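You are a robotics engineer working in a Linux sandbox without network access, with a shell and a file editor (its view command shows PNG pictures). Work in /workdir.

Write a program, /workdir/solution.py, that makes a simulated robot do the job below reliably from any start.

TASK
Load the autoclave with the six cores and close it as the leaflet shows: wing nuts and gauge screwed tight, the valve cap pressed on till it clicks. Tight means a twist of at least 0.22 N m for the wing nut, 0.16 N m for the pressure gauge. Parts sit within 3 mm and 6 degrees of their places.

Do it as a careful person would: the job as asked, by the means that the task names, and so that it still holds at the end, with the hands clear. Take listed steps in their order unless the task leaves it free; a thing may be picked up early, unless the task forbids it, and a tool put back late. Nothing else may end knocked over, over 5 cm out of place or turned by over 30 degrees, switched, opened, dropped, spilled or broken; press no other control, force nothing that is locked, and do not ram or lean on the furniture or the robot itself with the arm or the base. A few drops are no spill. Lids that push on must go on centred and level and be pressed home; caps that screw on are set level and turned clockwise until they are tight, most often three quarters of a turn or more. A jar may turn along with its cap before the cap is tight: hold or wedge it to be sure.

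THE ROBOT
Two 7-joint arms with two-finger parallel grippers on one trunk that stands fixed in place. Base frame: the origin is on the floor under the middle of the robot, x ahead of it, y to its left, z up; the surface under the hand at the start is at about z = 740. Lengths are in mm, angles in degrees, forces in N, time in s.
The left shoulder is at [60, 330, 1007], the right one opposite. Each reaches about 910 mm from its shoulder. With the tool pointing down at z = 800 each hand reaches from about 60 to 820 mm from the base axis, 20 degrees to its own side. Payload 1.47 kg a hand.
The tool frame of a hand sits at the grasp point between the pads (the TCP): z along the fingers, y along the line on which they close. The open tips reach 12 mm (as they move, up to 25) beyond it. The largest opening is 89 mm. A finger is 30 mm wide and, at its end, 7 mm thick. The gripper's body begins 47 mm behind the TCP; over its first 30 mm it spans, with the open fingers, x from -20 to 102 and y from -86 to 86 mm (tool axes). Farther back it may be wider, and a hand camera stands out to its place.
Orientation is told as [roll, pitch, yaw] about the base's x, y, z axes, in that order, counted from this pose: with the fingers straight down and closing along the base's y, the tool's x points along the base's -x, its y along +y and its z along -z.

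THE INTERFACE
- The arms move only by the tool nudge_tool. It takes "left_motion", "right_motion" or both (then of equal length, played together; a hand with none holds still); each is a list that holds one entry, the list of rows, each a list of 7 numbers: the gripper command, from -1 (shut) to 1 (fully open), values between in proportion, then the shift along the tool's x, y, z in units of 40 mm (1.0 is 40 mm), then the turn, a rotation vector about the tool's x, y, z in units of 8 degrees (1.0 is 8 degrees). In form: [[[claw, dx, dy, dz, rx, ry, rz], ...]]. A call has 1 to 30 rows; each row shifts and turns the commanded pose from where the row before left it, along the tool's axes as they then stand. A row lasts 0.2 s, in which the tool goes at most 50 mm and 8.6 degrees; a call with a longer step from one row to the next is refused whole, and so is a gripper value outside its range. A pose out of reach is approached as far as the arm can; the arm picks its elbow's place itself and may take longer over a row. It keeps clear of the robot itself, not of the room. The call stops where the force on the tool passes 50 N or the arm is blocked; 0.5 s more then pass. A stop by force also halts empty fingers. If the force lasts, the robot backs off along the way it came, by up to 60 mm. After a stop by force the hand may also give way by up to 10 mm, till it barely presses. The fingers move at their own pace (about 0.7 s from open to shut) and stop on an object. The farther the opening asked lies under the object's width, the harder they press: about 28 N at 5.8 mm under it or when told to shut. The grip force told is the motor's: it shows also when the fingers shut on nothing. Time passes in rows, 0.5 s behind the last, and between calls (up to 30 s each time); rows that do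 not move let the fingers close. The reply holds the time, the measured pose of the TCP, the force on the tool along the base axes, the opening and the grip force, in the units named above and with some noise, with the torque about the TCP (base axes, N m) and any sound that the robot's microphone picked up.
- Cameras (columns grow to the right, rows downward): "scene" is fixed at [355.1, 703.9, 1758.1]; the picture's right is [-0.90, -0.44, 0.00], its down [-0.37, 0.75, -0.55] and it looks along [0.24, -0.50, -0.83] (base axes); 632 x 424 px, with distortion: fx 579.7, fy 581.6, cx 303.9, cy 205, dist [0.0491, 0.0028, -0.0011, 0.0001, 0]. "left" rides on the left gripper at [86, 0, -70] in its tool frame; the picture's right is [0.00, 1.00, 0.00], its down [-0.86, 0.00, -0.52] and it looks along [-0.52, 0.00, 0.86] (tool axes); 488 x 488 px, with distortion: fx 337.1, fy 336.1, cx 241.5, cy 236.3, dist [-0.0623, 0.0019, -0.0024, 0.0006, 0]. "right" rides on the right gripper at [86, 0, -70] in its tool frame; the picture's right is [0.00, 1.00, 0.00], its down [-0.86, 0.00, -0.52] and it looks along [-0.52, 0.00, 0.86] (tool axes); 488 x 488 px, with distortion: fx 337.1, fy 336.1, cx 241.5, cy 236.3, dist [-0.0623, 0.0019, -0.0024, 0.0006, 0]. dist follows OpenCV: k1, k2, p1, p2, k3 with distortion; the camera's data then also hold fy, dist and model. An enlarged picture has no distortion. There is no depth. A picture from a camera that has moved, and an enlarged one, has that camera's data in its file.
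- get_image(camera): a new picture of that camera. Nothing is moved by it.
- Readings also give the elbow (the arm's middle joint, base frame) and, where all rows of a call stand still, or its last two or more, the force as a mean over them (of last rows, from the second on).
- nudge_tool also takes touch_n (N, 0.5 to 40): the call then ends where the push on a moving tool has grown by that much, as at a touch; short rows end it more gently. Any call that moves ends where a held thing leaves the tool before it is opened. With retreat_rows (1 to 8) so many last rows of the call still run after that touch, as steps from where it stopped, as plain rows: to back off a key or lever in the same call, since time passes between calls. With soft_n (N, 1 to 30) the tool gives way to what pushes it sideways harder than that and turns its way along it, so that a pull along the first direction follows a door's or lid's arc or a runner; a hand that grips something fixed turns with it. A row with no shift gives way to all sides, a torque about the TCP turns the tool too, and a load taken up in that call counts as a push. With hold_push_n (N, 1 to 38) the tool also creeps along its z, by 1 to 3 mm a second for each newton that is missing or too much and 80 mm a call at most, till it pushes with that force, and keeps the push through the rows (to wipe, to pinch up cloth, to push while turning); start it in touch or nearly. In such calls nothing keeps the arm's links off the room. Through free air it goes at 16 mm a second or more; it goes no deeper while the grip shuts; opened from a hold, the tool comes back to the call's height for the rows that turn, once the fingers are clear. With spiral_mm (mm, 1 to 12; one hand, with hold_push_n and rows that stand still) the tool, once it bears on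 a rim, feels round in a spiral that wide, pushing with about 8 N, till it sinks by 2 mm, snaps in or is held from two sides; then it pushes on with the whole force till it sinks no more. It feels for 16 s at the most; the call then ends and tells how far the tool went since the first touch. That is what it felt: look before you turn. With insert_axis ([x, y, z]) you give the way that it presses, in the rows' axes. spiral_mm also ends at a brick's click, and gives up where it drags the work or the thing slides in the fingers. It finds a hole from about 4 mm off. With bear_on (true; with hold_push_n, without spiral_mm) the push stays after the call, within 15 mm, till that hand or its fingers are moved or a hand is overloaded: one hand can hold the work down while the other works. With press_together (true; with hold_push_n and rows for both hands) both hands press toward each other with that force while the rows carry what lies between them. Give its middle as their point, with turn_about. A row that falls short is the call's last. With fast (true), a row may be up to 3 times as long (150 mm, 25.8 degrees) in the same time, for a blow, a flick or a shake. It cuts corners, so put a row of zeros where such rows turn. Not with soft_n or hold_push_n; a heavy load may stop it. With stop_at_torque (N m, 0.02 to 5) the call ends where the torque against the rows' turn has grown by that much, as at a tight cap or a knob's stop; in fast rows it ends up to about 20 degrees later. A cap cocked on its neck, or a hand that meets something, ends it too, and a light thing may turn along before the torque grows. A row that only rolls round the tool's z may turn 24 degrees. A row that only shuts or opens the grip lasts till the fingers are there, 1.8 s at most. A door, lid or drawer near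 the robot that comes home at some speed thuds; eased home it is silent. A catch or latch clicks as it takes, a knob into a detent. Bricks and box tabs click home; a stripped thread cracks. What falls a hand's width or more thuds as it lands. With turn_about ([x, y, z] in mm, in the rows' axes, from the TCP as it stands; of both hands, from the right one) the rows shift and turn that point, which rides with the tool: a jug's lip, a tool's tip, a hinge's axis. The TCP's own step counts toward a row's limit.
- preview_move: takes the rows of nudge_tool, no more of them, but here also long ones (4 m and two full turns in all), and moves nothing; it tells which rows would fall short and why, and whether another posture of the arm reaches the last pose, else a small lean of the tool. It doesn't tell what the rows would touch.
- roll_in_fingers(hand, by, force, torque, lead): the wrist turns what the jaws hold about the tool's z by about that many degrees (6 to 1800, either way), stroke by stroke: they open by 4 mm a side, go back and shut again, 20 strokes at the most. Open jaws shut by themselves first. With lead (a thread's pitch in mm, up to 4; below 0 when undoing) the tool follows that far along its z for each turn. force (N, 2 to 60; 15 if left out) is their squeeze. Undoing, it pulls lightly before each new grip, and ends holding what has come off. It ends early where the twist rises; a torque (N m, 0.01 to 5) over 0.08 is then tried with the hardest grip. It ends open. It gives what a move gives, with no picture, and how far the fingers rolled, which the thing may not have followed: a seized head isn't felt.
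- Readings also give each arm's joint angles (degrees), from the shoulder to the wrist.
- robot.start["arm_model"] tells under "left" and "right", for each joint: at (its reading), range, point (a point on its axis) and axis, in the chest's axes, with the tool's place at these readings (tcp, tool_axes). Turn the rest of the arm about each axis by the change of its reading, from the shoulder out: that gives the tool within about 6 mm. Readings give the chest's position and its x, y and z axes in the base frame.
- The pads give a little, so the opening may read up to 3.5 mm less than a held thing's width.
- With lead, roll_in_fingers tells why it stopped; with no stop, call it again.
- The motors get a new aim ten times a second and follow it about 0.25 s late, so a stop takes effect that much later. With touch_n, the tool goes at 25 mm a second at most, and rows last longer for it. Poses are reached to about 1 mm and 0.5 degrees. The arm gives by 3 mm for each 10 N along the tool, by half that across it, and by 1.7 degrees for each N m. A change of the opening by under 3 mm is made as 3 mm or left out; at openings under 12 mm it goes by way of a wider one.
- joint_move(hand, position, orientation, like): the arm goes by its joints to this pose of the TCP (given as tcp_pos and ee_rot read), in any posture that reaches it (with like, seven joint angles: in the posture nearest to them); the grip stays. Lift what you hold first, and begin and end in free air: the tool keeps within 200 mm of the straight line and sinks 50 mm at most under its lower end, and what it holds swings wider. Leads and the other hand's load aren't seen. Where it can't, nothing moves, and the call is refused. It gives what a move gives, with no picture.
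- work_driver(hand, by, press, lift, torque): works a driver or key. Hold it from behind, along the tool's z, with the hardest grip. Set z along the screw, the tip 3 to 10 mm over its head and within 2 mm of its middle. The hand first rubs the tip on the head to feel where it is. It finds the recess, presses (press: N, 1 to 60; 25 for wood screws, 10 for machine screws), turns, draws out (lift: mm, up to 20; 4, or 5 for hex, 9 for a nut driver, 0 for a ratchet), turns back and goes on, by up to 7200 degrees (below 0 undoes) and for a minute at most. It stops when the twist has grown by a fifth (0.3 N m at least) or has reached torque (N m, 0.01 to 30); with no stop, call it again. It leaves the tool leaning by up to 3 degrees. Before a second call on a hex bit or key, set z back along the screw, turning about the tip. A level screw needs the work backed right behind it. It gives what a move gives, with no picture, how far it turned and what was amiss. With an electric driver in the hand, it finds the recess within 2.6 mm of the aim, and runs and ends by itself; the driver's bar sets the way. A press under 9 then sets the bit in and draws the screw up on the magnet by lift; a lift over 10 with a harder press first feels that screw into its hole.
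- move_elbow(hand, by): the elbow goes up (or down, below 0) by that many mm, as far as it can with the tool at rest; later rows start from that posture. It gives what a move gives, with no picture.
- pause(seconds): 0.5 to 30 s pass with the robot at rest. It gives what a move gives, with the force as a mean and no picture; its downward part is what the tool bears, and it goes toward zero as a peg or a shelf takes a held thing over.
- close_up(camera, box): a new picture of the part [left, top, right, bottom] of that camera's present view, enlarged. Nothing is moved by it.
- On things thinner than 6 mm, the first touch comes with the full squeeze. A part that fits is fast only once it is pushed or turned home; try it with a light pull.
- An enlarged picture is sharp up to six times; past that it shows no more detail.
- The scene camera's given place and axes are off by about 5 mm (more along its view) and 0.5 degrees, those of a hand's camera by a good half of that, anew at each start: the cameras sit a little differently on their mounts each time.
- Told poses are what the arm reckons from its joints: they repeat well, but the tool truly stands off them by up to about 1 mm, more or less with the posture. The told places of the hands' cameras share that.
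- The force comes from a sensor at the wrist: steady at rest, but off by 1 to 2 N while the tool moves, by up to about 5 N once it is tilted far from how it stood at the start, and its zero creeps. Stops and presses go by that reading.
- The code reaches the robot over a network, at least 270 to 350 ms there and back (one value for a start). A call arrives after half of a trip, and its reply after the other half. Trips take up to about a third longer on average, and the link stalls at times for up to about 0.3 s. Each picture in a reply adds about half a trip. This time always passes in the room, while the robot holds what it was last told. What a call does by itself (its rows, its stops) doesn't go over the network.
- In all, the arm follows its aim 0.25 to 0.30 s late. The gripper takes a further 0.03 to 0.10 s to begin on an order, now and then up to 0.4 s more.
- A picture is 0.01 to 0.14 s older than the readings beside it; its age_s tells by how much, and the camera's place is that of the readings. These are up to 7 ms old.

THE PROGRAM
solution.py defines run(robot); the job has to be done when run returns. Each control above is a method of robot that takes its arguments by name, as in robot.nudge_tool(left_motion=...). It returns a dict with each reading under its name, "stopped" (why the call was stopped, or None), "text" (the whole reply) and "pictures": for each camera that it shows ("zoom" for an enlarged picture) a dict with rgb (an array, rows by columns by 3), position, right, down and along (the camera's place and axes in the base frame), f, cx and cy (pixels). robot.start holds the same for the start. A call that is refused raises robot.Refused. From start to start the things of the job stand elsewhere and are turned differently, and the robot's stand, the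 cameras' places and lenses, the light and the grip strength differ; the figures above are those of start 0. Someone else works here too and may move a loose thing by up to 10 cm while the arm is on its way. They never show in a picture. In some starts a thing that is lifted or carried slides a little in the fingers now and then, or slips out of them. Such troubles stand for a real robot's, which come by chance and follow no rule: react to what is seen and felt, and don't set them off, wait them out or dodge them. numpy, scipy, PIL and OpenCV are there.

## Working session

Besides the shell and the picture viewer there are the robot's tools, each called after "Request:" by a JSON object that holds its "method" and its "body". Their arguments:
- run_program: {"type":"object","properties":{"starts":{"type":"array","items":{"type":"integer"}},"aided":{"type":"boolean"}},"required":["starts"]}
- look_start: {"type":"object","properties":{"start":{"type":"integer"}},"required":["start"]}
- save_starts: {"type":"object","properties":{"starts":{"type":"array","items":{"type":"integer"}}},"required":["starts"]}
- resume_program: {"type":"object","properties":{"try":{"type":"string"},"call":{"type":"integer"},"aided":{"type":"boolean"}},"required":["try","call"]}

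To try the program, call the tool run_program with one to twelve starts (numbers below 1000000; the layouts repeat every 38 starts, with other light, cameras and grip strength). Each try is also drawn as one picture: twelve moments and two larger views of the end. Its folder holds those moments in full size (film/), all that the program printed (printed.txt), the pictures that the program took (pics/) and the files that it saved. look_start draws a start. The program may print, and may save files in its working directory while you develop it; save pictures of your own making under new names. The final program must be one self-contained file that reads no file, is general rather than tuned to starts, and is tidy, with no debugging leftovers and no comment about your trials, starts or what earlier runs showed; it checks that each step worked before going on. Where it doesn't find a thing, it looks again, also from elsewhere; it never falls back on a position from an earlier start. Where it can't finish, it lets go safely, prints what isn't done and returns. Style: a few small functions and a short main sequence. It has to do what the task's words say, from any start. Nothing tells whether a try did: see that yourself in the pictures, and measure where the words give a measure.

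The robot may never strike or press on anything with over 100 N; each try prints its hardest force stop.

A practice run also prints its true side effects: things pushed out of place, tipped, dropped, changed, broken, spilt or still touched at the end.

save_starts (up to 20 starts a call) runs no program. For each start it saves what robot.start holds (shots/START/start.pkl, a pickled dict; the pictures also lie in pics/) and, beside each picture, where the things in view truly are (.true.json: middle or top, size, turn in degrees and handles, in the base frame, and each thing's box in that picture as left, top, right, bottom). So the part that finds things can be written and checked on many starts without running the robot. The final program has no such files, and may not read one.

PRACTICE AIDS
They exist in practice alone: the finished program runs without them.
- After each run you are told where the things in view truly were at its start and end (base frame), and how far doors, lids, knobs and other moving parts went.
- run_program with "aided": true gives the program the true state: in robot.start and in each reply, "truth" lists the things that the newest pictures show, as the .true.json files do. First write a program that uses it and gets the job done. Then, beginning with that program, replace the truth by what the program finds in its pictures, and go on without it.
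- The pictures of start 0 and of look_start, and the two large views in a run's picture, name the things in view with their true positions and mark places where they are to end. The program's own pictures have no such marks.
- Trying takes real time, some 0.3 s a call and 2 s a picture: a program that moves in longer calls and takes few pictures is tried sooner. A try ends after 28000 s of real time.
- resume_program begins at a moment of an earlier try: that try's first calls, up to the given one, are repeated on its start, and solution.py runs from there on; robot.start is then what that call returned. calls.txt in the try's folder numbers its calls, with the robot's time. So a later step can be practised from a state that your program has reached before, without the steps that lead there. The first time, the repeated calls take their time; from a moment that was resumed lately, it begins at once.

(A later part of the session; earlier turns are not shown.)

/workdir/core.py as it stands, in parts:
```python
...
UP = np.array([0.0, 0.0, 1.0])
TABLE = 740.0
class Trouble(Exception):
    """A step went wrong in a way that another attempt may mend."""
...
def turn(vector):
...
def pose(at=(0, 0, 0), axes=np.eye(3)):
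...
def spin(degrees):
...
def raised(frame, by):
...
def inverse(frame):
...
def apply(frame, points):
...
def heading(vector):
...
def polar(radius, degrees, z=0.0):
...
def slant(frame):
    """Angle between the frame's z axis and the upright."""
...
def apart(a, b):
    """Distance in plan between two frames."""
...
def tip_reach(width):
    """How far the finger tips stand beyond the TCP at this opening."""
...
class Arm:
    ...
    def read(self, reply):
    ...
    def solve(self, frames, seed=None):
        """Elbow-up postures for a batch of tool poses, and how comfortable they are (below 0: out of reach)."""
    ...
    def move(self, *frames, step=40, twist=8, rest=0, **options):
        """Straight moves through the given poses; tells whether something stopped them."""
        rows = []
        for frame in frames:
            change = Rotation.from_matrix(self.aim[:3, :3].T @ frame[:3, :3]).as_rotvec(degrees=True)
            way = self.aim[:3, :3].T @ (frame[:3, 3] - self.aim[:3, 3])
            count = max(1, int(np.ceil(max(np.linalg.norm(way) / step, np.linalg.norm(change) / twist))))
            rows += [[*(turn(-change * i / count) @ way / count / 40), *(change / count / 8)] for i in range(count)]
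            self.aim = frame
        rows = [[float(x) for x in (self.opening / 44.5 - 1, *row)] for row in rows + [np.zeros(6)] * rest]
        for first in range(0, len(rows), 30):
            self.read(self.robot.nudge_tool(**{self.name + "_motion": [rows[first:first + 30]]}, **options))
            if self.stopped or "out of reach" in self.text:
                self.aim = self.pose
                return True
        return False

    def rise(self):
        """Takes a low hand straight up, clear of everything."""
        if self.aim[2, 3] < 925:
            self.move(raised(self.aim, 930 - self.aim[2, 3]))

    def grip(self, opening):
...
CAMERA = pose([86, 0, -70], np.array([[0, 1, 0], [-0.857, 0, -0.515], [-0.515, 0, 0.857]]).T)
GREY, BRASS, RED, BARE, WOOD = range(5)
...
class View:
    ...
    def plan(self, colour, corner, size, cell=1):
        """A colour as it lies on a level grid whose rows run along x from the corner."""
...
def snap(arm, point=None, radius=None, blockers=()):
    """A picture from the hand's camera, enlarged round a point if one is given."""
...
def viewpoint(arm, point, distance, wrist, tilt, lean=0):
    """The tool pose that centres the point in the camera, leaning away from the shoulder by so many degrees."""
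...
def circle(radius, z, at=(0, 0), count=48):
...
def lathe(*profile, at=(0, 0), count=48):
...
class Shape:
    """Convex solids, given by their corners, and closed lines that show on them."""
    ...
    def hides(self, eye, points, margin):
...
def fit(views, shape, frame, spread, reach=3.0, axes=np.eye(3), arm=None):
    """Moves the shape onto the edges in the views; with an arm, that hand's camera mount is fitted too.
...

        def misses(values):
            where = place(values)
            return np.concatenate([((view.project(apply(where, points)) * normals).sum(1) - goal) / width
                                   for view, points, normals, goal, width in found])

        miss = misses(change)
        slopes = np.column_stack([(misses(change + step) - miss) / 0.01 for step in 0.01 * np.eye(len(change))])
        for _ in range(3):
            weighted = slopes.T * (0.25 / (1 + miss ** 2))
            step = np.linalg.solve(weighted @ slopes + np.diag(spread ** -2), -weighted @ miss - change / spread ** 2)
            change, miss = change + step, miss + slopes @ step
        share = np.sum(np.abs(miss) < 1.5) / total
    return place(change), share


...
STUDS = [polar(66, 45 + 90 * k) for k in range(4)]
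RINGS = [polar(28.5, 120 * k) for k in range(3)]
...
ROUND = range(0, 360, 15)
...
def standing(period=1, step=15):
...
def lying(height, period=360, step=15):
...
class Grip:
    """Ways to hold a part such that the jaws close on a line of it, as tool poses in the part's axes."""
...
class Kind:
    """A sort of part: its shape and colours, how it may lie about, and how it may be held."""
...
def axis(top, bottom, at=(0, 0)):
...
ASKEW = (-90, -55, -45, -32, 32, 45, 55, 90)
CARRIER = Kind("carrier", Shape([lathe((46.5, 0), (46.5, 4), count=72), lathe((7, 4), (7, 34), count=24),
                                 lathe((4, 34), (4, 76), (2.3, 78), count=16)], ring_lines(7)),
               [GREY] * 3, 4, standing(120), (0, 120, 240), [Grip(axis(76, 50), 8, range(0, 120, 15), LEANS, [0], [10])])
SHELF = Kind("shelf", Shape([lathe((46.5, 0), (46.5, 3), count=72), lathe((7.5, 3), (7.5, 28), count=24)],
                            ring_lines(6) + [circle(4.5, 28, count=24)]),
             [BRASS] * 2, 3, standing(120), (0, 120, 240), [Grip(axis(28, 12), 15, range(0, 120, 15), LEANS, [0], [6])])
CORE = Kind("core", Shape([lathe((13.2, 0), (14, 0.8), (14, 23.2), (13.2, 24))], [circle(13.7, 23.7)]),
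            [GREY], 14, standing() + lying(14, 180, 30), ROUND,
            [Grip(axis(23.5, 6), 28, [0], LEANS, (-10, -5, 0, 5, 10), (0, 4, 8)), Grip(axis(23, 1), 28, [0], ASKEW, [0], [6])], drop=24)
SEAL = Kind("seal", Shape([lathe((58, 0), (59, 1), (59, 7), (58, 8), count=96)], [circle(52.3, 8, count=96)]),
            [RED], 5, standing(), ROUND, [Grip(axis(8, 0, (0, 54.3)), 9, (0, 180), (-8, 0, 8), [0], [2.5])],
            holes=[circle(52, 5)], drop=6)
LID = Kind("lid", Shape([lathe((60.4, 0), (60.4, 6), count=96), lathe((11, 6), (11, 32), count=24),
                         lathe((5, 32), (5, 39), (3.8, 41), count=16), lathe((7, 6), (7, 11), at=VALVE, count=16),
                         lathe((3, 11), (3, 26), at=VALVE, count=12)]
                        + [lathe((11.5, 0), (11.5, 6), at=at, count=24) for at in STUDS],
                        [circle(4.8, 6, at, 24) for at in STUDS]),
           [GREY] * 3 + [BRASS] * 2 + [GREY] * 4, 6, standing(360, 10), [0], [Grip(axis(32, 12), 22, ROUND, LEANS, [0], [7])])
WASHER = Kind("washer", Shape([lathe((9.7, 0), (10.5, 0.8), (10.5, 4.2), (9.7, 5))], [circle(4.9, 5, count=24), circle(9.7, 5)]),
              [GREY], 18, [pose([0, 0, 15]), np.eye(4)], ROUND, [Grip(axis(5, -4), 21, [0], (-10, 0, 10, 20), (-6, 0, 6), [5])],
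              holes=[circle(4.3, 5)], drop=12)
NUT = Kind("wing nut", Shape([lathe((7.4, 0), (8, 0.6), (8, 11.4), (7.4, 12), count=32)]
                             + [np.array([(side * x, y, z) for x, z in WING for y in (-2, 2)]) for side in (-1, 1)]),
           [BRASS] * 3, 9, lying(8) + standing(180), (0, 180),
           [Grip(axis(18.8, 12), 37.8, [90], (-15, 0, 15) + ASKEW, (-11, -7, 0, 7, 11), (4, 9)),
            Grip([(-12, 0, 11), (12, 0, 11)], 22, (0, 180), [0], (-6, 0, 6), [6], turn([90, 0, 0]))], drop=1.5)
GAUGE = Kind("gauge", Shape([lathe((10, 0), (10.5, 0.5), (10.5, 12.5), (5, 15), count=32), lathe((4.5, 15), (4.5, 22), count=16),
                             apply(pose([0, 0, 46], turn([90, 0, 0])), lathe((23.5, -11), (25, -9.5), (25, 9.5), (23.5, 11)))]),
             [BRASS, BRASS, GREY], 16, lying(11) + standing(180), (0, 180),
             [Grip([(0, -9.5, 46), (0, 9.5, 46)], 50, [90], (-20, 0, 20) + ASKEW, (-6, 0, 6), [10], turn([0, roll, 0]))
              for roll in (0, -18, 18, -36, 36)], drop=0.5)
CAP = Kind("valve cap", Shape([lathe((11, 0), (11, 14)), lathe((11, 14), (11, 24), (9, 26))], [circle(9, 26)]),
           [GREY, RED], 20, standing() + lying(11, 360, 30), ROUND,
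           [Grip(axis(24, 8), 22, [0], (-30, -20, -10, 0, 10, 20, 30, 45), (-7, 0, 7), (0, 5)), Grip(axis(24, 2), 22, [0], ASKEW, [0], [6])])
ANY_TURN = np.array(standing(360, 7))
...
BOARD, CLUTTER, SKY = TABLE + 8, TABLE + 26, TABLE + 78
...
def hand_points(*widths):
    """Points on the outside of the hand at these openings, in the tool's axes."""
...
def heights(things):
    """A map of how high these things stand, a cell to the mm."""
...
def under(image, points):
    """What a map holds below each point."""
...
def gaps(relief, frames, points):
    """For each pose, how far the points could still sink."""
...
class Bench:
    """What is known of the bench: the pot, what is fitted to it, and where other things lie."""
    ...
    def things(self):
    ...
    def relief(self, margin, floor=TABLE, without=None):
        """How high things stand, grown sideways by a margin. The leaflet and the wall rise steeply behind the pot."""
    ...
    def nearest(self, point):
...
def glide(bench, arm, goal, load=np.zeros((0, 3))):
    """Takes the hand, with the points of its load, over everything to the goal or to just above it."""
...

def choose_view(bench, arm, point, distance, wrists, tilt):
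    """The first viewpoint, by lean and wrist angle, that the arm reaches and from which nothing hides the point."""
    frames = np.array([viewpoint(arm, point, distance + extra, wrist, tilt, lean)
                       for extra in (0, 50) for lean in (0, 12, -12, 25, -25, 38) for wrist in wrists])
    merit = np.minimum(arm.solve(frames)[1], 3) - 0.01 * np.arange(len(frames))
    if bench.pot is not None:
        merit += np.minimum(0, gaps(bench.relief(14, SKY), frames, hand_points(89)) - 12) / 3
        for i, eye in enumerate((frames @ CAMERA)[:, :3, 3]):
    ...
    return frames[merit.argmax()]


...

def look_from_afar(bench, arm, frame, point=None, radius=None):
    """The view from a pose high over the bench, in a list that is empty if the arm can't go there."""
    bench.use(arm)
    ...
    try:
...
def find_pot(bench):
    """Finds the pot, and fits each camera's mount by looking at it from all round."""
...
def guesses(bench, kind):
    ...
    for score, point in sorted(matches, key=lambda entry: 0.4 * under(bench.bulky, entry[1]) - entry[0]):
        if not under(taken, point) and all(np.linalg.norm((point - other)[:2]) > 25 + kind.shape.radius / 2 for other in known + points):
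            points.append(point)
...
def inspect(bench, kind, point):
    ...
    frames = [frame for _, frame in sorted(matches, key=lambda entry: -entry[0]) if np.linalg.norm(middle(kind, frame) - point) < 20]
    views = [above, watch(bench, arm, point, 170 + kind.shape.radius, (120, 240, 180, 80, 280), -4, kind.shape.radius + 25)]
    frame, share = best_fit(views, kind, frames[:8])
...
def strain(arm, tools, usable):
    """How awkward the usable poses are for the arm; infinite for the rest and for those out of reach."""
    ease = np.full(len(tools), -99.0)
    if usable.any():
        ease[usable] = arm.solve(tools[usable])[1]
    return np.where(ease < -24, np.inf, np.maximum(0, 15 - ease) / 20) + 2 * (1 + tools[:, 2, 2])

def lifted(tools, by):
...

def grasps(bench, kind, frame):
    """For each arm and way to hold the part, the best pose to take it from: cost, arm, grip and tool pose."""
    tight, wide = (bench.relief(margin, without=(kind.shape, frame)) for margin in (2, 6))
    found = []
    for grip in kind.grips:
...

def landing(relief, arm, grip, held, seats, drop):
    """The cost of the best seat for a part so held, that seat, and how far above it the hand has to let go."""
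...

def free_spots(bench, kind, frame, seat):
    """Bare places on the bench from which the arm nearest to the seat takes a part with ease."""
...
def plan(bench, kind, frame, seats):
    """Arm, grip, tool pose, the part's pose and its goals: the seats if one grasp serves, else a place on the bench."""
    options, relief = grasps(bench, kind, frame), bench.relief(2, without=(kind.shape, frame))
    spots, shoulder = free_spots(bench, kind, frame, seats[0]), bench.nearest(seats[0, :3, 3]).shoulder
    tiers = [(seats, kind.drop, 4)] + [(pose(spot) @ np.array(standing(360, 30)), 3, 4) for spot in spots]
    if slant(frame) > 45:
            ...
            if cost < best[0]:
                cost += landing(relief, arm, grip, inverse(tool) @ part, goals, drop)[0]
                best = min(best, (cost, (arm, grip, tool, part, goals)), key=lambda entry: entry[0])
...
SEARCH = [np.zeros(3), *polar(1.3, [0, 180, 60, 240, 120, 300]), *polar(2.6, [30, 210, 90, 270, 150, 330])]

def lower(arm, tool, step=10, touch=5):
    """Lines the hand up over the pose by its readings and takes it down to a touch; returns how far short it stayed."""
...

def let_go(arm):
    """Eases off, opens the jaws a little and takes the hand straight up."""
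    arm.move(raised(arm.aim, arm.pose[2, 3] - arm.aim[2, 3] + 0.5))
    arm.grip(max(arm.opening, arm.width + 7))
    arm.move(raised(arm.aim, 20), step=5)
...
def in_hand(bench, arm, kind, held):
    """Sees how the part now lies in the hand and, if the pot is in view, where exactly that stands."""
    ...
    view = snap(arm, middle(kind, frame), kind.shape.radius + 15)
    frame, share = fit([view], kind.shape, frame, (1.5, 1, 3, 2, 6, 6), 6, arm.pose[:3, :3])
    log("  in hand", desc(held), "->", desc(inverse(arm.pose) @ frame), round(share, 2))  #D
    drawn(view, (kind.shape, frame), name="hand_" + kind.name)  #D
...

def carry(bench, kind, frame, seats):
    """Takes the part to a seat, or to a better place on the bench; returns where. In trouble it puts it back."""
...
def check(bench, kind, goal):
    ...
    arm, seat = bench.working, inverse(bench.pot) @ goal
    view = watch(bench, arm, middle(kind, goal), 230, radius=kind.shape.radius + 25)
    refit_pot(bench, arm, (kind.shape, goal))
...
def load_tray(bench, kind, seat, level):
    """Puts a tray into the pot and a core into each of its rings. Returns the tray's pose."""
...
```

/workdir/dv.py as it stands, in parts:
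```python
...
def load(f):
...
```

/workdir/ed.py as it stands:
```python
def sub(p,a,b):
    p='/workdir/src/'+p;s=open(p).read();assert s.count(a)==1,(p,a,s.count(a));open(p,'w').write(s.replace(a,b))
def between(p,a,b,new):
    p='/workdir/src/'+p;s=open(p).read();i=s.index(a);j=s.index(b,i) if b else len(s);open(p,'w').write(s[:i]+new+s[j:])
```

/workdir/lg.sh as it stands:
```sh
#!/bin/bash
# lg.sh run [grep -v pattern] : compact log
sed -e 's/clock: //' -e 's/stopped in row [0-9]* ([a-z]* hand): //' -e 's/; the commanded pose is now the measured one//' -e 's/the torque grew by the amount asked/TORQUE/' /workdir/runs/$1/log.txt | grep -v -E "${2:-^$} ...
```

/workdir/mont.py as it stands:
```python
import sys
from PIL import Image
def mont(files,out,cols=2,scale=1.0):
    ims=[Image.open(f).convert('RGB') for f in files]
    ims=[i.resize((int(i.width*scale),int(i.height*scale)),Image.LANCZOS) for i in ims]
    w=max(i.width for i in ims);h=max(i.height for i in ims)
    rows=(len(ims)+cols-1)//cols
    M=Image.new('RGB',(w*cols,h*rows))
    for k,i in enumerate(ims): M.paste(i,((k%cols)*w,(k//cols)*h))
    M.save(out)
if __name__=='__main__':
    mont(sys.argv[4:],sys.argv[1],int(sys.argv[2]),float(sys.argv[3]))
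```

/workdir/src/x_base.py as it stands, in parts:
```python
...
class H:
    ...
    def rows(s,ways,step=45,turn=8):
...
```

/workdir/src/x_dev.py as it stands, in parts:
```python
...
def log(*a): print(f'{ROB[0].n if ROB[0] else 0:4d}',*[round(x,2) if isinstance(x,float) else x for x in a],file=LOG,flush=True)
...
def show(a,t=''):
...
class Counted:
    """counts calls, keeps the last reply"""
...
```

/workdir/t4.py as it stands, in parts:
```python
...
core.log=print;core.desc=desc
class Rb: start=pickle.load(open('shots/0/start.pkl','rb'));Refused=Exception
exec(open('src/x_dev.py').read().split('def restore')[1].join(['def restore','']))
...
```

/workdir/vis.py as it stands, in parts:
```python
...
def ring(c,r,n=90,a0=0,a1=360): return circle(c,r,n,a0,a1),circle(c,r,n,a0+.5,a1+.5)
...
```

View /workdir/v/a.png

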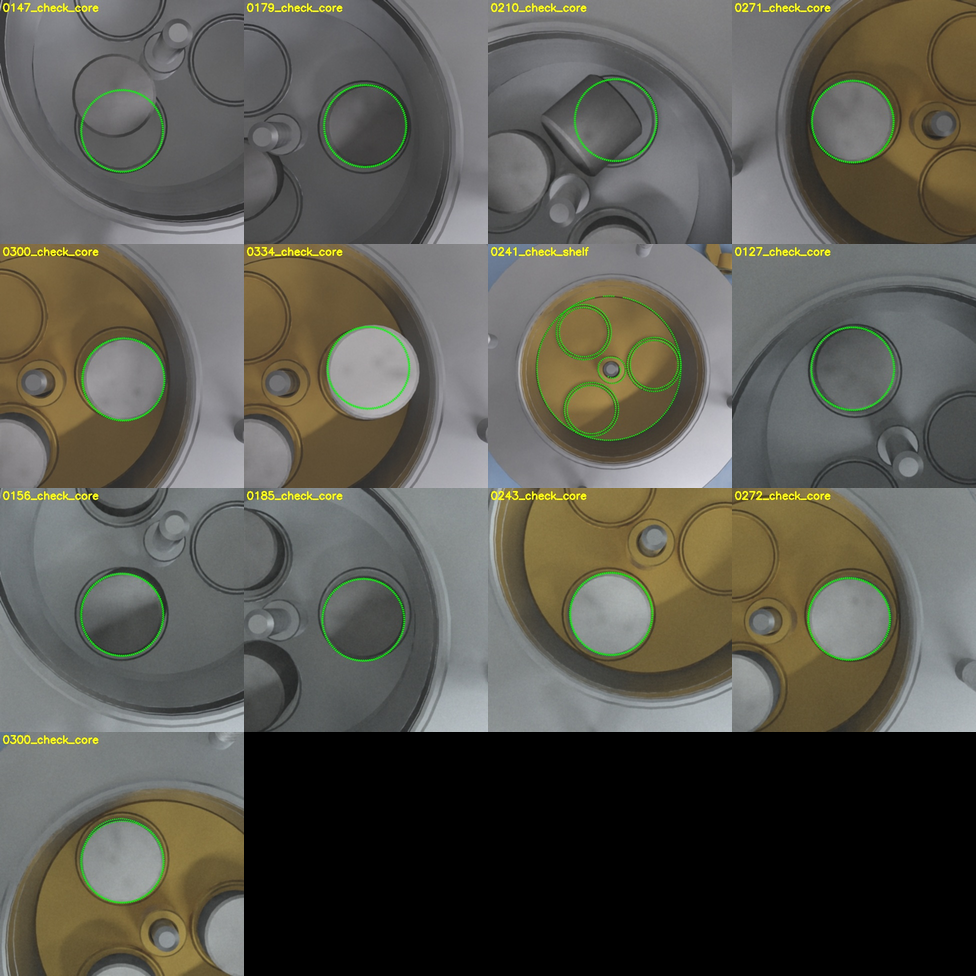

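```bash
cd /workdir
python3 - <<'EOF'
import re,glob,numpy as np
for f in sorted(glob.glob('runs/0[23]*/log.txt')):
    out=[];kind=''
    for l in open(f):
        m=re.search(r'plan (\w+)',l)
        if m: kind=m.group(1)
        m=re.search(r'in hand \[([-\d.]+) ([-\d.]+) ([-\d.]+) sl([\d.]+).*-> \[([-\d.]+) ([-\d.]+) ([-\d.]+) sl([\d.]+)',l)
        if m:
            v=np.array(m.groups(),float);out.append(f'{kind[:3]}:{v[6]-v[2]:.1f}')
        if 'left the tool' in l and '!!' in l: out.append('OUT')
    if out: print(f.split('/')[1],' '.join(out))
EOF
./lg.sh 030_start3 'twist|off|miss|hover|inspect|pot |level' 200 | awk '$1>=589 && $1<=601'; sed -n '595,603p' runs/030_start3/calls.txt | cut -c1-200
```

```text
020_start0 car:0.0 car:-0.1 cor:0.4 cor:1.1 cor:2.1 she:-1.1 she:0.4
021_start0 car:-0.2 cor:0.8 cor:0.6 cor:0.7 she:-0.9 she:0.0 cor:-0.7 cor:-1.4 cor:0.6 sea:-2.2 lid:-0.8
022_start0 sea:-1.0 lid:4.6 lid:0.0 was:0.6 was:-1.0 was:0.3 was:-1.1
023_start0 win:1.3
025_start0 win:1.4 gau:-1.1 gau:-0.2
026_start0 win:1.5 OUT gau:-1.6 gau:0.1 val:0.3
027_start0 win:-0.8 OUT gau:1.9 val:0.0
028_start0 win:-1.3 win:-0.9
029_start1 OUT win:1.6 win:0.3
030_start3 car:0.6 cor:1.5 cor:-0.9 cor:0.3 she:-0.6 cor:-0.6 cor:-0.1 cor:0.5 sea:-1.7 sea:-0.1 lid:-0.3 was:0.4 was:-0.2 was:0.4 was:0.5 was:-0.2 was:3.5 was:1.1 was:0.6 win:-0.3 win:-0.1 OUT win:-1.6 win:-0.1 win:1.4 win:0.2 win:-0.8 win:-0.2 win:-0.3 win:-0.1 win:0.1 win:-0.1 win:-0.2 win:0.2 win:0.0 win:0.2 win:0.0
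030_start4 car:-0.4 cor:-0.9 cor:0.2 cor:-0.2 she:-0.8 cor:-0.8 cor:-1.4 cor:-1.6
 589   fit [433.9 57.5 746.6 sl89.5@-111 hx-21.6] 0.82
 589 plan wing nut right cost 1.55 of 76 direct tool [427.4 40.8 769.5 sl145.5@69 hx68.6] in part [0.0 -22.7 18.1 sl125.0@90 hx-90.0]
 598   shut right [428.2 42.1 771.1 sl145.3@68 hx68.5] err [0.73 0.04 1.56] w 37.6 F [0.2  1.28 0.65] T [-0.26  0.03 -0.03] 1122.3
 600    !! the held thing left the tool
 600 BLOCKED right [441.1 47.3 867.1 sl151.4@73 hx73.4] err [0. 0. 0.] w 0.0 F [0.1 1.1 0.8] T [-0.21  0.01 -0.02] 1125.5 the held thing left the tool
 601 TROUBLE the hand's move was cut short
595 1114.9 s nudge_tool
596 1118.9 s nudge_tool
597 1120.8 s nudge_tool
598 1122.3 s nudge_tool
599 1123.8 s nudge_tool
600 1125.5 s nudge_tool
601 1127.0 s nudge_tool
602 1128.1 s nudge_tool
603 1129.4 s nudge_tool
```

```bash
cd /workdir && rm -f v/a.png; python3 mont.py v/a.png 3 0.66 runs/030_start4/*hand_core.jpg | tail -1; grep -h "out of reach" runs/030_start4/log.txt runs/030_start3/log.txt | sed 's/.*right hand out/out/' | cut -c1-400 | sed -n '1p;6p'; ./lg.sh 030_start4 'twist' 200 | awk '$1>=124 && $1<=202' | grep -E "off|miss|hover|pot |shut"
```

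```text
out of reach, approached as far as the arm can: row 24 (row 24: the arm is stretched; short by 12.0 mm and 0.0 degrees)
out of reach, approached as far as the arm can: row 8 (row 8: the arm is stretched; short by 3.0 mm and 7.0 degrees)
 127   hover [787.1 188.0 739.8 sl1.4@-148 hx1.0] 0.77
 127     off [-0.74  0.33 -0.68]
 130     miss [-0.04  0.53  0.27]
 131   shut left [774.7 181.0 777.3 sl170.2@30 hx-149.0] err [-0.04  0.43  0.57] w 27.6 F [ 0.39 -0.37  0.47] T [0.05 0.07 0.03] 223.2
 136   pot [599.3 9.5 840.1 sl0.2@-39 hx0.4] 0.84
 136     off [0.46 0.34 0.41]
 139     miss [ 0.1   0.81 -1.51]
 147   pot [598.5 10.2 839.9 sl0.2@-36 hx0.2] 0.94
 159   hover [569.8 370.7 739.9 sl0.5@-107 hx0.1] 0.7
 159     off [-0.76  1.21 -1.18]
 162     miss [-0.05  0.11 -0.17]
 163   shut left [558.1 364.2 772.7 sl170.0@31 hx30.6] err [-0.05  0.11 -0.27] w 27.6 F [ 0.35 -0.61  0.22] T [0.08 0.05 0.03] 284.2
 168   pot [599.0 9.8 840.2 sl0.2@-44 hx0.2] 0.79
 168     off [0.6  0.13 0.01]
 171     miss [0.31 0.07 0.22]
 179   pot [598.3 10.5 839.6 sl0.2@-42 hx0.2] 0.95
 190   hover [398.2 168.8 739.3 sl1.1@-166 hx-1.4] 0.57
 190     off [ 2.81  0.04 -0.58]
 193     miss [-0.64  0.41  0.27]
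 194   shut right [400.6 156.3 772.7 sl169.7@103 hx103.6] err [-0.64  0.41  0.37] w 27.6 F [ 0.29 -0.19  0.08] T [0.03 0.01 0.02] 348.4
 199   pot [598.0 10.2 840.1 sl0.2@-31 hx0.2] 0.76
 199     off [ 0.85  0.58 -0.65]
 202     miss [-1.09  0.07 -0.85]
```

View /workdir/v/a.png

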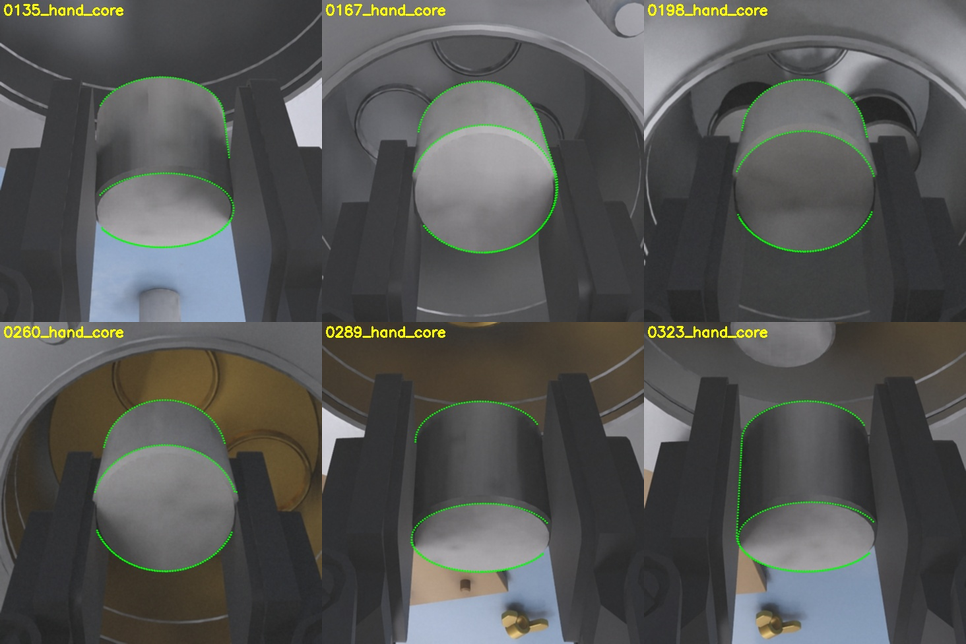

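```bash
cd /workdir && cat > /tmp/e2.py <<'EOF'
from ed import *
# move: tell reach trouble apart
sub('b_arm.py','''            if self.stopped or "out of reach" in self.text:
''','''            if self.stopped or np.linalg.norm(self.pose[:3, 3] - self.aim[:3, 3]) > 4 and first + 30 >= len(rows) and "out of reach" in self.text:
''')
between('b_arm.py','        for first in range(0, len(rows), 30):','    def rise','''        for first in range(0, len(rows), 30):
            self.read(self.robot.nudge_tool(**{self.name + "_motion": [rows[first:first + 30]]}, **options))
            if self.stopped:
                break
        cut = bool(self.stopped) or "out of reach" in self.text and np.abs(self.pose - self.aim).max() > 4
        if cut:
            self.aim = self.pose
        return cut

''')
# grips
between('e_parts.py','CORE = Kind','SEAL = Kind','''CORE = Kind("core", Shape([lathe((13.2, 0), (14, 0.8), (14, 23.2), (13.2, 24))], [circle(13.7, 23.7)]),
            [GREY], 14, standing() + lying(14, 180, 30), ROUND,
            [Grip(axis(23.5, 11), 28, [0], (-16, -10, 0, 10, 16, 25), (-11, -6, 0, 6, 11), (0.5, 8)),
             Grip(axis(23, 1), 28, [0], ASKEW, [0], [6])], drop=18)
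''')
sub('e_parts.py','''            Grip([(-12, 0, 11), (12, 0, 11)], 22, (0, 180), [0], (-6, 0, 6), [6], turn([90, 0, 0]))], drop=1.5)''',
'''            Grip([(-12, 0, 11), (12, 0, 11)], 22, (0, 180), [0], (-6, 0, 6), [6], turn([90, 0, 0]))]
           + [Grip([(0.7 * side, 0, 13), (-1.3 * side, 0, 16)], 34.6, (90, 270), (-45, -25, 0, 25, 45), (-8, 0, 8), [6],
                   turn([0, 34 * side, 0]) @ turn([90, 0, 0])) for side in (-1, 1)], drop=1.5)''')
sub('h_handle.py','''    return np.where(ease < -24, np.inf, np.maximum(0, 15 - ease) / 20) + 2 * (1 + tools[:, 2, 2])''',
'''    return np.where(ease < -24, np.inf, np.maximum(0, 15 - ease) / 20) + 2 * (1 + tools[:, 2, 2])''')
sub('h_handle.py','''    ease = np.full(len(tools), -99.0)
''','''    ease, usable = np.full(len(tools), -99.0), usable & (tools[:, 2, 2] < -0.45)
''')
between('h_handle.py','def landing','def free_spots','''def landing(reliefs, arm, grip, held, seats, drop):
    """The cost of the best seat for a part so held, that seat, and how far above it the hand may have to let go."""
    tools, hand = seats @ inverse(held), hand_points(grip.width + 4)
    rise, worst = (np.maximum(-3, 1 - gaps(relief, tools, hand)) for relief in reliefs)
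    cost = (rise + 3) / 5 + np.minimum(worst - rise, 15) / 25 + strain(arm, lifted(tools, rise), rise < drop)
    return cost.min(), seats[cost.argmin()], rise[cost.argmin()]


''')
sub('h_handle.py','''    options, relief = grasps(bench, kind, frame), bench.relief(2, without=(kind.shape, frame))''','''    reliefs = [bench.relief(margin, without=(kind.shape, frame)) for margin in (2, 5)]
    options = grasps(bench, kind, frame, *reliefs)''')
sub('h_handle.py','''def grasps(bench, kind, frame):''','''def grasps(bench, kind, frame, tight, wide):''')
sub('h_handle.py','''    tight, wide = (bench.relief(margin, without=(kind.shape, frame)) for margin in (2, 6))
''','')
sub('h_handle.py','''cost += landing(relief, arm''','''cost += landing(reliefs, arm''')
sub('h_handle.py','''tiers = [(seats, kind.drop, 4)]''','''tiers = [(seats, kind.drop, 4 + kind.drop / 5)]''')
between('h_handle.py','def lower','def let_go','''def line_up(arm, tool):
    """Brings the hand right over the pose by its readings, from which the aim drifts off."""
    for _ in range(3):
        log("    off", arm.pose[:3, 3] - tool[:3, 3])  #D
        arm.aim = arm.pose
        arm.move(raised(tool, max(0, arm.pose[2, 3] - tool[2, 3])))
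        if apart(arm.pose, tool) < 0.4:
            break


def lower(arm, tool, step=10):
    """Takes the hand straight down to the pose or to a touch; returns how far short it stayed."""
    line_up(arm, tool)
    if arm.pose[2, 3] - tool[2, 3] <= 8 or step <= 2 or not arm.move(raised(tool, 8), step=step, touch_n=5):
        arm.move(tool, step=2, touch_n=5, rest=1)
    log("    miss", arm.pose[:3, 3] - tool[:3, 3])  #D
    return arm.pose[2, 3] - tool[2, 3]


''')
sub('h_handle.py','arm.grip(max(arm.opening, arm.width + 7))','arm.grip(max(arm.opening, arm.width + 5))')
between('h_handle.py','''    frame, share = fit([view], kind.shape, frame, (1.5, 1, 3''','''    log("  in hand"''','''    firm, slid = (fit([view], kind.shape, frame, spread, reach, arm.pose[:3, :3])
                  for spread, reach in (((1.5, 1, 0.03, 2, 0.1, 6), 3), ((1.5, 1, 3, 2, 6, 6), 6)))
    frame, share = slid if slid[1] > firm[1] + 0.1 else firm
    log("    firm", desc(inverse(arm.pose) @ firm[0]), round(firm[1], 2), "slid", desc(inverse(arm.pose) @ slid[0]), round(slid[1], 2))  #D
''')
between('h_handle.py','''    for _ in range(3):
        _, goal, _ = landing''','def carry','''    reliefs = [bench.relief(margin) for margin in (2, 5)]
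    for _ in range(3):
        _, goal, rise = landing(reliefs, arm, grip, held, goals, drop + 20)
        glide(bench, arm, goal @ inverse(held), apply(held, kind.shape.corners))
        seat, before, held = inverse(bench.pot) @ goal, held, in_hand(bench, arm, kind, held)
        if np.abs(apply(held, kind.shape.corners) - apply(before, kind.shape.corners)).max() < 3:
            break
    for offset in SEARCH:
        goal = bench.pot @ seat
        tool = pose(offset) @ goal @ inverse(held)
        if rise < 3 or lower(arm, raised(tool, rise), step=5) < 2:
            lower(arm, raised(tool, -3), step=2)
        gap = arm.pose[2, 3] - tool[2, 3]
        show(arm, f"  set: rise {rise:.1f} gap {gap:.1f} part {desc(arm.pose @ held)} goal {desc(goal)}")  #D
        if abs(arm.width - grip.width) > 4:
            raise Trouble(f"the {kind.name} has left the hand")
        if gap < max(rise + 1, min(drop + 2, 4)):
            return goal
        arm.move(raised(arm.aim, 5))
        held = in_hand(bench, arm, kind, held)
    raise Trouble(f"the {kind.name} does not go down")


''')
# views
between('g_find.py','def choose_view','def look_from_afar','''def choose_view(bench, arm, point, distance, wrists, tilt, leans=(0, 12, -12, 25, -25, 38)):
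    """The first viewpoint, by lean and wrist angle, that the arm reaches and from which nothing hides the point."""
    frames = np.array([viewpoint(arm, point, distance + extra, wrist, tilt, lean)
                       for extra in (0, 50) for lean in leans for wrist in wrists])
    merit = np.minimum(arm.solve(frames)[1], 3) - 0.01 * np.arange(len(frames))
    if bench.pot is not None:
        merit += np.minimum(0, gaps(bench.relief(14, SKY), frames, hand_points(89)) - 12) / 3
        eyes, around = (frames @ CAMERA)[:, :3, 3], circle(12, 4, count=12) + point
        for shape, frame in bench.things():
            merit -= [20 * shape.hides(apply(inverse(frame), eye), apply(inverse(frame), around), 0).mean() for eye in eyes]
    return frames[merit.argmax()]


def watch(bench, arm, point, distance, radius=None, wrists=(180, 130, 230, 85, 275), tilt=31, **options):
    """Takes the open hand to a viewpoint and returns the view; with the usual tilt it looks straight down."""
    arm.opening = 89
    glide(bench, arm, choose_view(bench, arm, point, distance, wrists, tilt, **options))
    arm.move(rest=1)
    return snap(arm, point, radius, bench.things())


''')
sub('g_find.py','watch(bench, arm, point, 170 + kind.shape.radius, (120, 240, 180, 80, 280), -4, kind.shape.radius + 25)','watch(bench, arm, point, 170 + kind.shape.radius, kind.shape.radius + 25, (120, 240, 180, 80, 280), -4)')
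sub('g_find.py','''        if not under(taken, point) and all(''','''        near = np.linalg.norm((point - bench.nearest(point).shoulder)[:2]) < 900 and abs(point[1]) < 660
        if near and not under(taken, point) and all(''')
sub('i_steps.py','''230, radius=kind.shape.radius + 25)''','''230, kind.shape.radius + 25, leans=(16, -16, 26, 0))''')
EOF
python3 /tmp/e2.py && cat > src/y10.py <<'EOF'


def run(robot):
    robot=Counted(robot);bench=Bench(robot)
    try:
        find_pot(bench)
        carrier = load_tray(bench, CARRIER, pose(-80 * UP), 4)
    except Lost as e:
        log('LOST',e);print('LOST',e)
EOF
./mk.sh y10; cat > t6.py <<'EOF'
"""planner coverage with random poses: t6.py kind count"""
import sys,time,pickle,core
from core import *
LOGS=[]
core.log=lambda *a:LOGS.append(a)
def desc(T): return f"[{T[0,3]:.0f} {T[1,3]:.0f} {T[2,3]:.0f} sl{slant(T):.0f}@{heading(T[:3,2]):.0f} hx{heading(T[:3,0]):.0f}]"
core.desc=desc
class Rb: start=pickle.load(open('shots/0/start.pkl','rb'));Refused=Exception
name,count=sys.argv[1],int(sys.argv[2]);rng=np.random.default_rng(int(sys.argv[3]) if len(sys.argv)>3 else 0)
def stage(name):
    F=[(CARRIER,pose(-80*UP))];k=rng.integers(3)
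    if name=='carrier': return CARRIER,[],pose(-80*UP)@CARRIER.turns
    if name=='low': return CORE,F+[(CORE,pose(r-76*UP)) for r in RINGS[:k]],pose(RINGS[k]-76*UP)@ANY_TURN
    if name=='shelf': return SHELF,F,pose(-46*UP)@SHELF.turns
    F+=[(SHELF,pose(-46*UP))]
    if name=='high': return CORE,F+[(CORE,pose(r-43*UP)) for r in RINGS[:k]],pose(RINGS[k]-43*UP)@ANY_TURN
    if name=='seal': return SEAL,F,SEAL.turns
    F=[(SEAL,pose())]
    if name=='lid': return LID,F,pose(8*UP)@spin(-90)@LID.turns
    F+=[(LID,pose(8*UP)@spin(-90))];k=rng.integers(4)
    F+=[(WASHER,pose(s+14*UP)) for s in STUDS]
    if name=='nut': return NUT,F+[(NUT,pose(s+19*UP)@spin(rng.uniform(0,180))) for s in STUDS[:k]],pose(STUDS[k]+26.5*UP)@ANY_TURN
    F+=[(NUT,pose(s+19*UP)@spin(rng.uniform(0,180))) for s in STUDS]
    if name=='gauge': return GAUGE,F,pose(44.5*UP)@ANY_TURN
    F+=[(GAUGE,pose(40*UP)@spin(rng.uniform(0,180)))]
    return CAP,F,pose(polar(36,-90,20.5))@ANY_TURN
for i in range(count):
    b=Bench(Rb);b.ground[:]=TABLE;b.pot=pose([rng.choice([497,547,597,647]),rng.choice([-91,-41,9,59,109]),840])
    kind,F,seats=stage(name);b.fitted=[(k.shape,f) for k,f in F];side=1 if name in('carrier','low','high','shelf','seal') else -1
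    R=cv2.distanceTransform(np.uint8(heights(b.things())==TABLE),cv2.DIST_L2,5)
    while True:
        p=np.array([b.pot[0,3]+rng.uniform(-215,230),b.pot[1,3]+side*rng.uniform(-90,480),TABLE])
        if under(R,p)>kind.shape.radius*(.8 if kind.shape.radius>40 else 1)+4 and np.linalg.norm((p-b.nearest(p).shoulder)[:2])<860: break
    rest=(lying(8)[0] if kind is NUT else lying(11)[0] if kind is GAUGE else np.eye(4));rest=spin(rng.uniform(0,360))@rest
    fr=pose([*(p-apply(rest,kind.shape.middle))[:2],TABLE])@rest;t=time.time();out=[]
    for hop in range(4):
        try: arm,grip,tool,part,goals=plan(b,kind,fr,S:=b.pot@seats)
        except Trouble: out.append('FAIL');break
        c,goal,rise=landing([b.relief(m) for m in (2,5)],arm,grip,inverse(tool)@part,goals,kind.drop if goals is S else 3)
        h=inverse(part)@tool
        out.append(f"{arm.name[0]} g{kind.grips.index(grip)} c{LOGS[-1][4]:.1f} t{180-slant(tool):.0f}/{180-slant(goal@h):.0f} r{rise:.0f}"+(f" d{24-apply(h,[0,0,tip_reach(28)])[2]:.0f}" if kind is CORE else ""))
        if goals is S: break
        fr=goal
    else: out.append('LOOP')
    print(b.pot[:2,3],p[:2].round(),round(np.linalg.norm((p-b.nearest(p).shoulder)[:2])),' | '.join(out),f'{time.time()-t:.0f}s',flush=True)
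EOF
(python3 t6.py low 16 > /tmp/a.txt &) ; python3 t6.py nut 40 > /tmp/b.txt; cat /tmp/a.txt /tmp/b.txt
```

```text
[647.  59.] [450. -22.] 498 r g0 c5.0 t10/10 r17 d9 1s
[547.  59.] [602. 385.] 545 l g0 c5.0 t10/10 r15 d9 1s
[597. 109.] [383. 508.] 369 l g0 c4.5 t10/10 r14 d9 1s
[647.  59.] [510. 461.] 469 l g0 c5.0 t10/10 r15 d9 1s
[497. -41.] [295. -60.] 358 r g0 c5.0 t10/10 r17 d9 1s
[547.   9.] [606. 138.] 579 r g0 c5.0 t10/10 r17 d9 1s
[647. 109.] [721. 411.] 667 l g0 c5.3 t10/10 r17 d9 1s
[597. 109.] [703. 318.] 643 l g0 c4.5 t10/10 r14 d9 1s
[547.   9.] [748. 123.] 718 l g0 c5.0 t10/10 r15 d9 1s
[647. -41.] [606. 376.] 548 l g0 c4.5 t10/10 r14 d9 1s
[597.  59.] [753. 418.] 698 l g0 c4.5 t10/10 r14 d9 1s
[497.  59.] [308. 161.] 300 l g0 c5.0 t10/10 r15 d9 1s
[647.   9.] [535. -51.] 551 l g0 c5.0 t10/10 r15 d9 1s
[647. 109.] [472. 350.] 413 l g0 c4.5 t10/10 r14 d9 1s
[647.  59.] [851. 177.] 806 l g0 c6.5 t16/16 r18 d10 1s
[497.   9.] [695. 170.] 655 l g0 c5.4 t10/10 r17 d9 1s
[647.  59.] [ 439. -315.] 380 r g0 c1.2 t35/55 r-3 1s
[597.  59.] [745. 147.] 709 l g0 c0.0 t0/0 r-3 | l g0 c1.2 t35/55 r-3 1s
[597. -91.] [ 437. -383.] 381 l g0 c1.2 t35/55 r-3 1s
[547.  59.] [ 768. -242.] 714 r g0 c1.2 t35/55 r-3 1s
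[647.  59.] [ 753. -150.] 716 r g0 c-0.0 t0/0 r-3 | l g0 c1.2 t35/55 r-3 2s
[547.   9.] [ 475. -240.] 425 r g0 c1.2 t35/55 r-3 1s
[647. -41.] [ 803. -400.] 746 r g3 c0.8 t25/25 r-1 | r g0 c1.2 t35/55 r-3 1s
[647. 109.] [ 632. -255.] 577 r g0 c0.0 t0/0 r-3 | l g0 c1.2 t35/55 r-3 2s
[647. -91.] [ 472. -332.] 412 r g0 c1.2 t35/55 r-3 0s
[647.  59.] [851. -59.] 836 r g2 c1.5 t45/45 r-3 | l g0 c1.2 t35/55 r-3 1s
[597.  59.] [ 571. -205.] 527 r g0 c1.2 t35/55 r-3 1s
[597. 109.] [ 603. -103.] 589 l g0 c1.2 t35/55 r-3 1s
[497.   9.] [ 333. -317.] 274 r g0 c1.6 t35/55 r-3 1s
[597. 109.] [ 766. -360.] 707 r g0 c1.2 t35/55 r-3 1s
[547. -91.] [ 435. -458.] 397 r g0 c1.2 t35/55 r-3 1s
[647. -41.] [ 450. -368.] 392 l g0 c1.2 t35/55 r-3 1s
[597. -91.] [ 610. -531.] 586 r g0 c1.2 t35/55 r-3 1s
[547. 109.] [485. -46.] 511 l g0 c1.2 t35/55 r-3 1s
[497.   9.] [337. -65.] 384 r g0 c1.2 t35/55 r-3 1s
[647.   9.] [ 796. -258.] 740 r g0 c1.2 t35/55 r-3 1s
[597. -41.] [ 447. -183.] 414 l g0 c1.2 t35/55 r-3 1s
[647. -91.] [ 745. -539.] 716 r g0 c0.2 t0/0 r-3 | r g0 c1.2 t35/55 r-3 1s
[497. 109.] [451. -46.] 484 l g0 c-0.0 t0/0 r-3 | l g0 c1.2 t35/55 r-3 2s
[547. 109.] [724. -92.] 706 r g0 c0.0 t0/0 r-3 | l g0 c1.2 t35/55 r-3 2s
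[597. 109.] [ 774. -264.] 717 r g0 c1.2 t35/55 r-3 1s
[597. 109.] [ 445. -183.] 412 l g0 c1.2 t35/55 r-3 1s
[647. -91.] [ 682. -331.] 622 r g0 c0.2 t0/0 r-3 | r g0 c1.2 t35/55 r-3 1s
[647.   9.] [ 776. -459.] 727 r g0 c1.2 t35/55 r-3 1s
[647. -41.] [ 689. -294.] 630 r g0 c1.2 t35/55 r-3 1s
[497. -91.] [ 361. -222.] 320 r g0 c1.2 t35/55 r-3 1s
[597.  59.] [ 558. -349.] 498 r g0 c1.2 t35/55 r-3 1s
[597. 109.] [ 413. -296.] 355 l g0 c1.2 t35/55 r-3 1s
[647.   9.] [ 748. -163.] 708 r g0 c-0.0 t0/0 r-3 | l g0 c1.2 t35/55 r-3 2s
[597.  59.] [ 742. -130.] 711 r g0 c1.2 t35/55 r-3 1s
[597. -91.] [ 650. -374.] 592 r g0 c1.2 t35/55 r-3 1s
[647. -91.] [ 780. -278.] 722 r g0 c0.2 t0/0 r-3 | r g0 c1.2 t35/55 r-3 1s
[497. 109.] [ 597. -251.] 543 r g0 c1.5 t35/55 r-3 1s
[597. -41.] [ 713. -437.] 662 r g0 c0.2 t0/0 r-3 | r g0 c1.2 t35/55 r-3 1s
[547.  59.] [ 768. -406.] 712 r g0 c1.2 t35/55 r-3 1s
[597.  59.] [ 513. -289.] 455 r g0 c1.2 t35/55 r-3 1s
```

```bash
cd /workdir && (python3 t6.py nut 250 1 > /tmp/a.txt &) ; python3 t6.py gauge 100 > /tmp/b.txt; python3 t6.py cap 60 > /tmp/c.txt;  for k in lid seal carrier shelf high; do python3 t6.py $k 25 > /tmp/$k.txt; done; sleep 20; for f in a b c lid seal carrier shelf high; do echo == $f $(wc -l < /tmp/$f.txt) relays $(grep -c '|' /tmp/$f.txt); grep -E "FAIL|LOOP|\|.*\|" /tmp/$f.txt; done; head -12 /tmp/c.txt; head -8 /tmp/b.txt
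```

```text
== a 250 relays 37
[647. 109.] [799. 105.] 773 FAIL 0s
[647.   9.] [764.  27.] 767 FAIL 0s
[647. 109.] [ 864. -279.] 806 FAIL 0s
[647.   9.] [793.  21.] 795 FAIL 0s
[597. -41.] [483. -65.] 500 FAIL 0s
[497. -91.] [609. -60.] 612 FAIL 0s
== b 100 relays 4
[647. 109.] [ 753. -100.] 730 FAIL 0s
[647. 109.] [ 874. -246.] 819 FAIL 0s
[647. -41.] [ 821. -488.] 778 FAIL 0s
[647.  59.] [791. 136.] 757 FAIL 0s
[597. -91.] [ 789. -429.] 736 FAIL 0s
[647.   9.] [ 873. -425.] 819 FAIL 0s
[647. 109.] [807. -89.] 785 FAIL 0s
== c 60 relays 0
== lid 25 relays 0
== seal 25 relays 0
== carrier 25 relays 0
== shelf 25 relays 0
== high 25 relays 0
[647.  59.] [ 757. -161.] 717 r g0 c0.6 t10/10 r-3 1s
[547. 109.] [ 387. -183.] 359 l g0 c0.4 t0/0 r-3 1s
[547.  59.] [ 653. -150.] 620 r g0 c0.4 t10/10 r-3 1s
[547.   9.] [ 482. -124.] 470 l g0 c0.4 t10/10 r-3 0s
[547. -41.] [ 358. -143.] 352 l g0 c0.4 t0/0 r-3 1s
[647.   9.] [ 851. -109.] 822 r g0 c0.9 t30/30 r-3 1s
[597.  59.] [ 825. -392.] 767 r g0 c0.6 t20/20 r-3 1s
[647.  59.] [847.  83.] 825 l g0 c1.0 t30/30 r-3 1s
[647. 109.] [ 865. -308.] 805 r g0 c1.3 t20/20 r-3 1s
[497.   9.] [696.  76.] 685 l g0 c0.4 t10/10 r-3 1s
[497.  59.] [ 311. -331.] 252 l g0 c0.4 t0/0 r-3 1s
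[597. -41.] [483. -22.] 523 l g0 c0.4 t10/10 r-3 0s
[647.  59.] [ 702. -267.] 645 r g0 c1.4 t35/55 r-3 1s
[597. 109.] [ 460. -293.] 402 l g0 c1.4 t35/55 r-3 2s
[497. -41.] [ 556. -170.] 521 r g0 c1.4 t35/55 r-3 1s
[647. 109.] [ 753. -100.] 730 FAIL 0s
[547.   9.] [ 506. -408.] 453 r g0 c1.4 t35/55 r-3 1s
[597.  59.] [408. -43.] 452 l g0 c1.4 t35/55 r-3 1s
[647.   9.] [ 472. -232.] 424 r g0 c1.4 t35/55 r-3 1s
[647.  59.] [ 845. -102.] 817 r g1 c1.4 t35/57 r-3 1s
```

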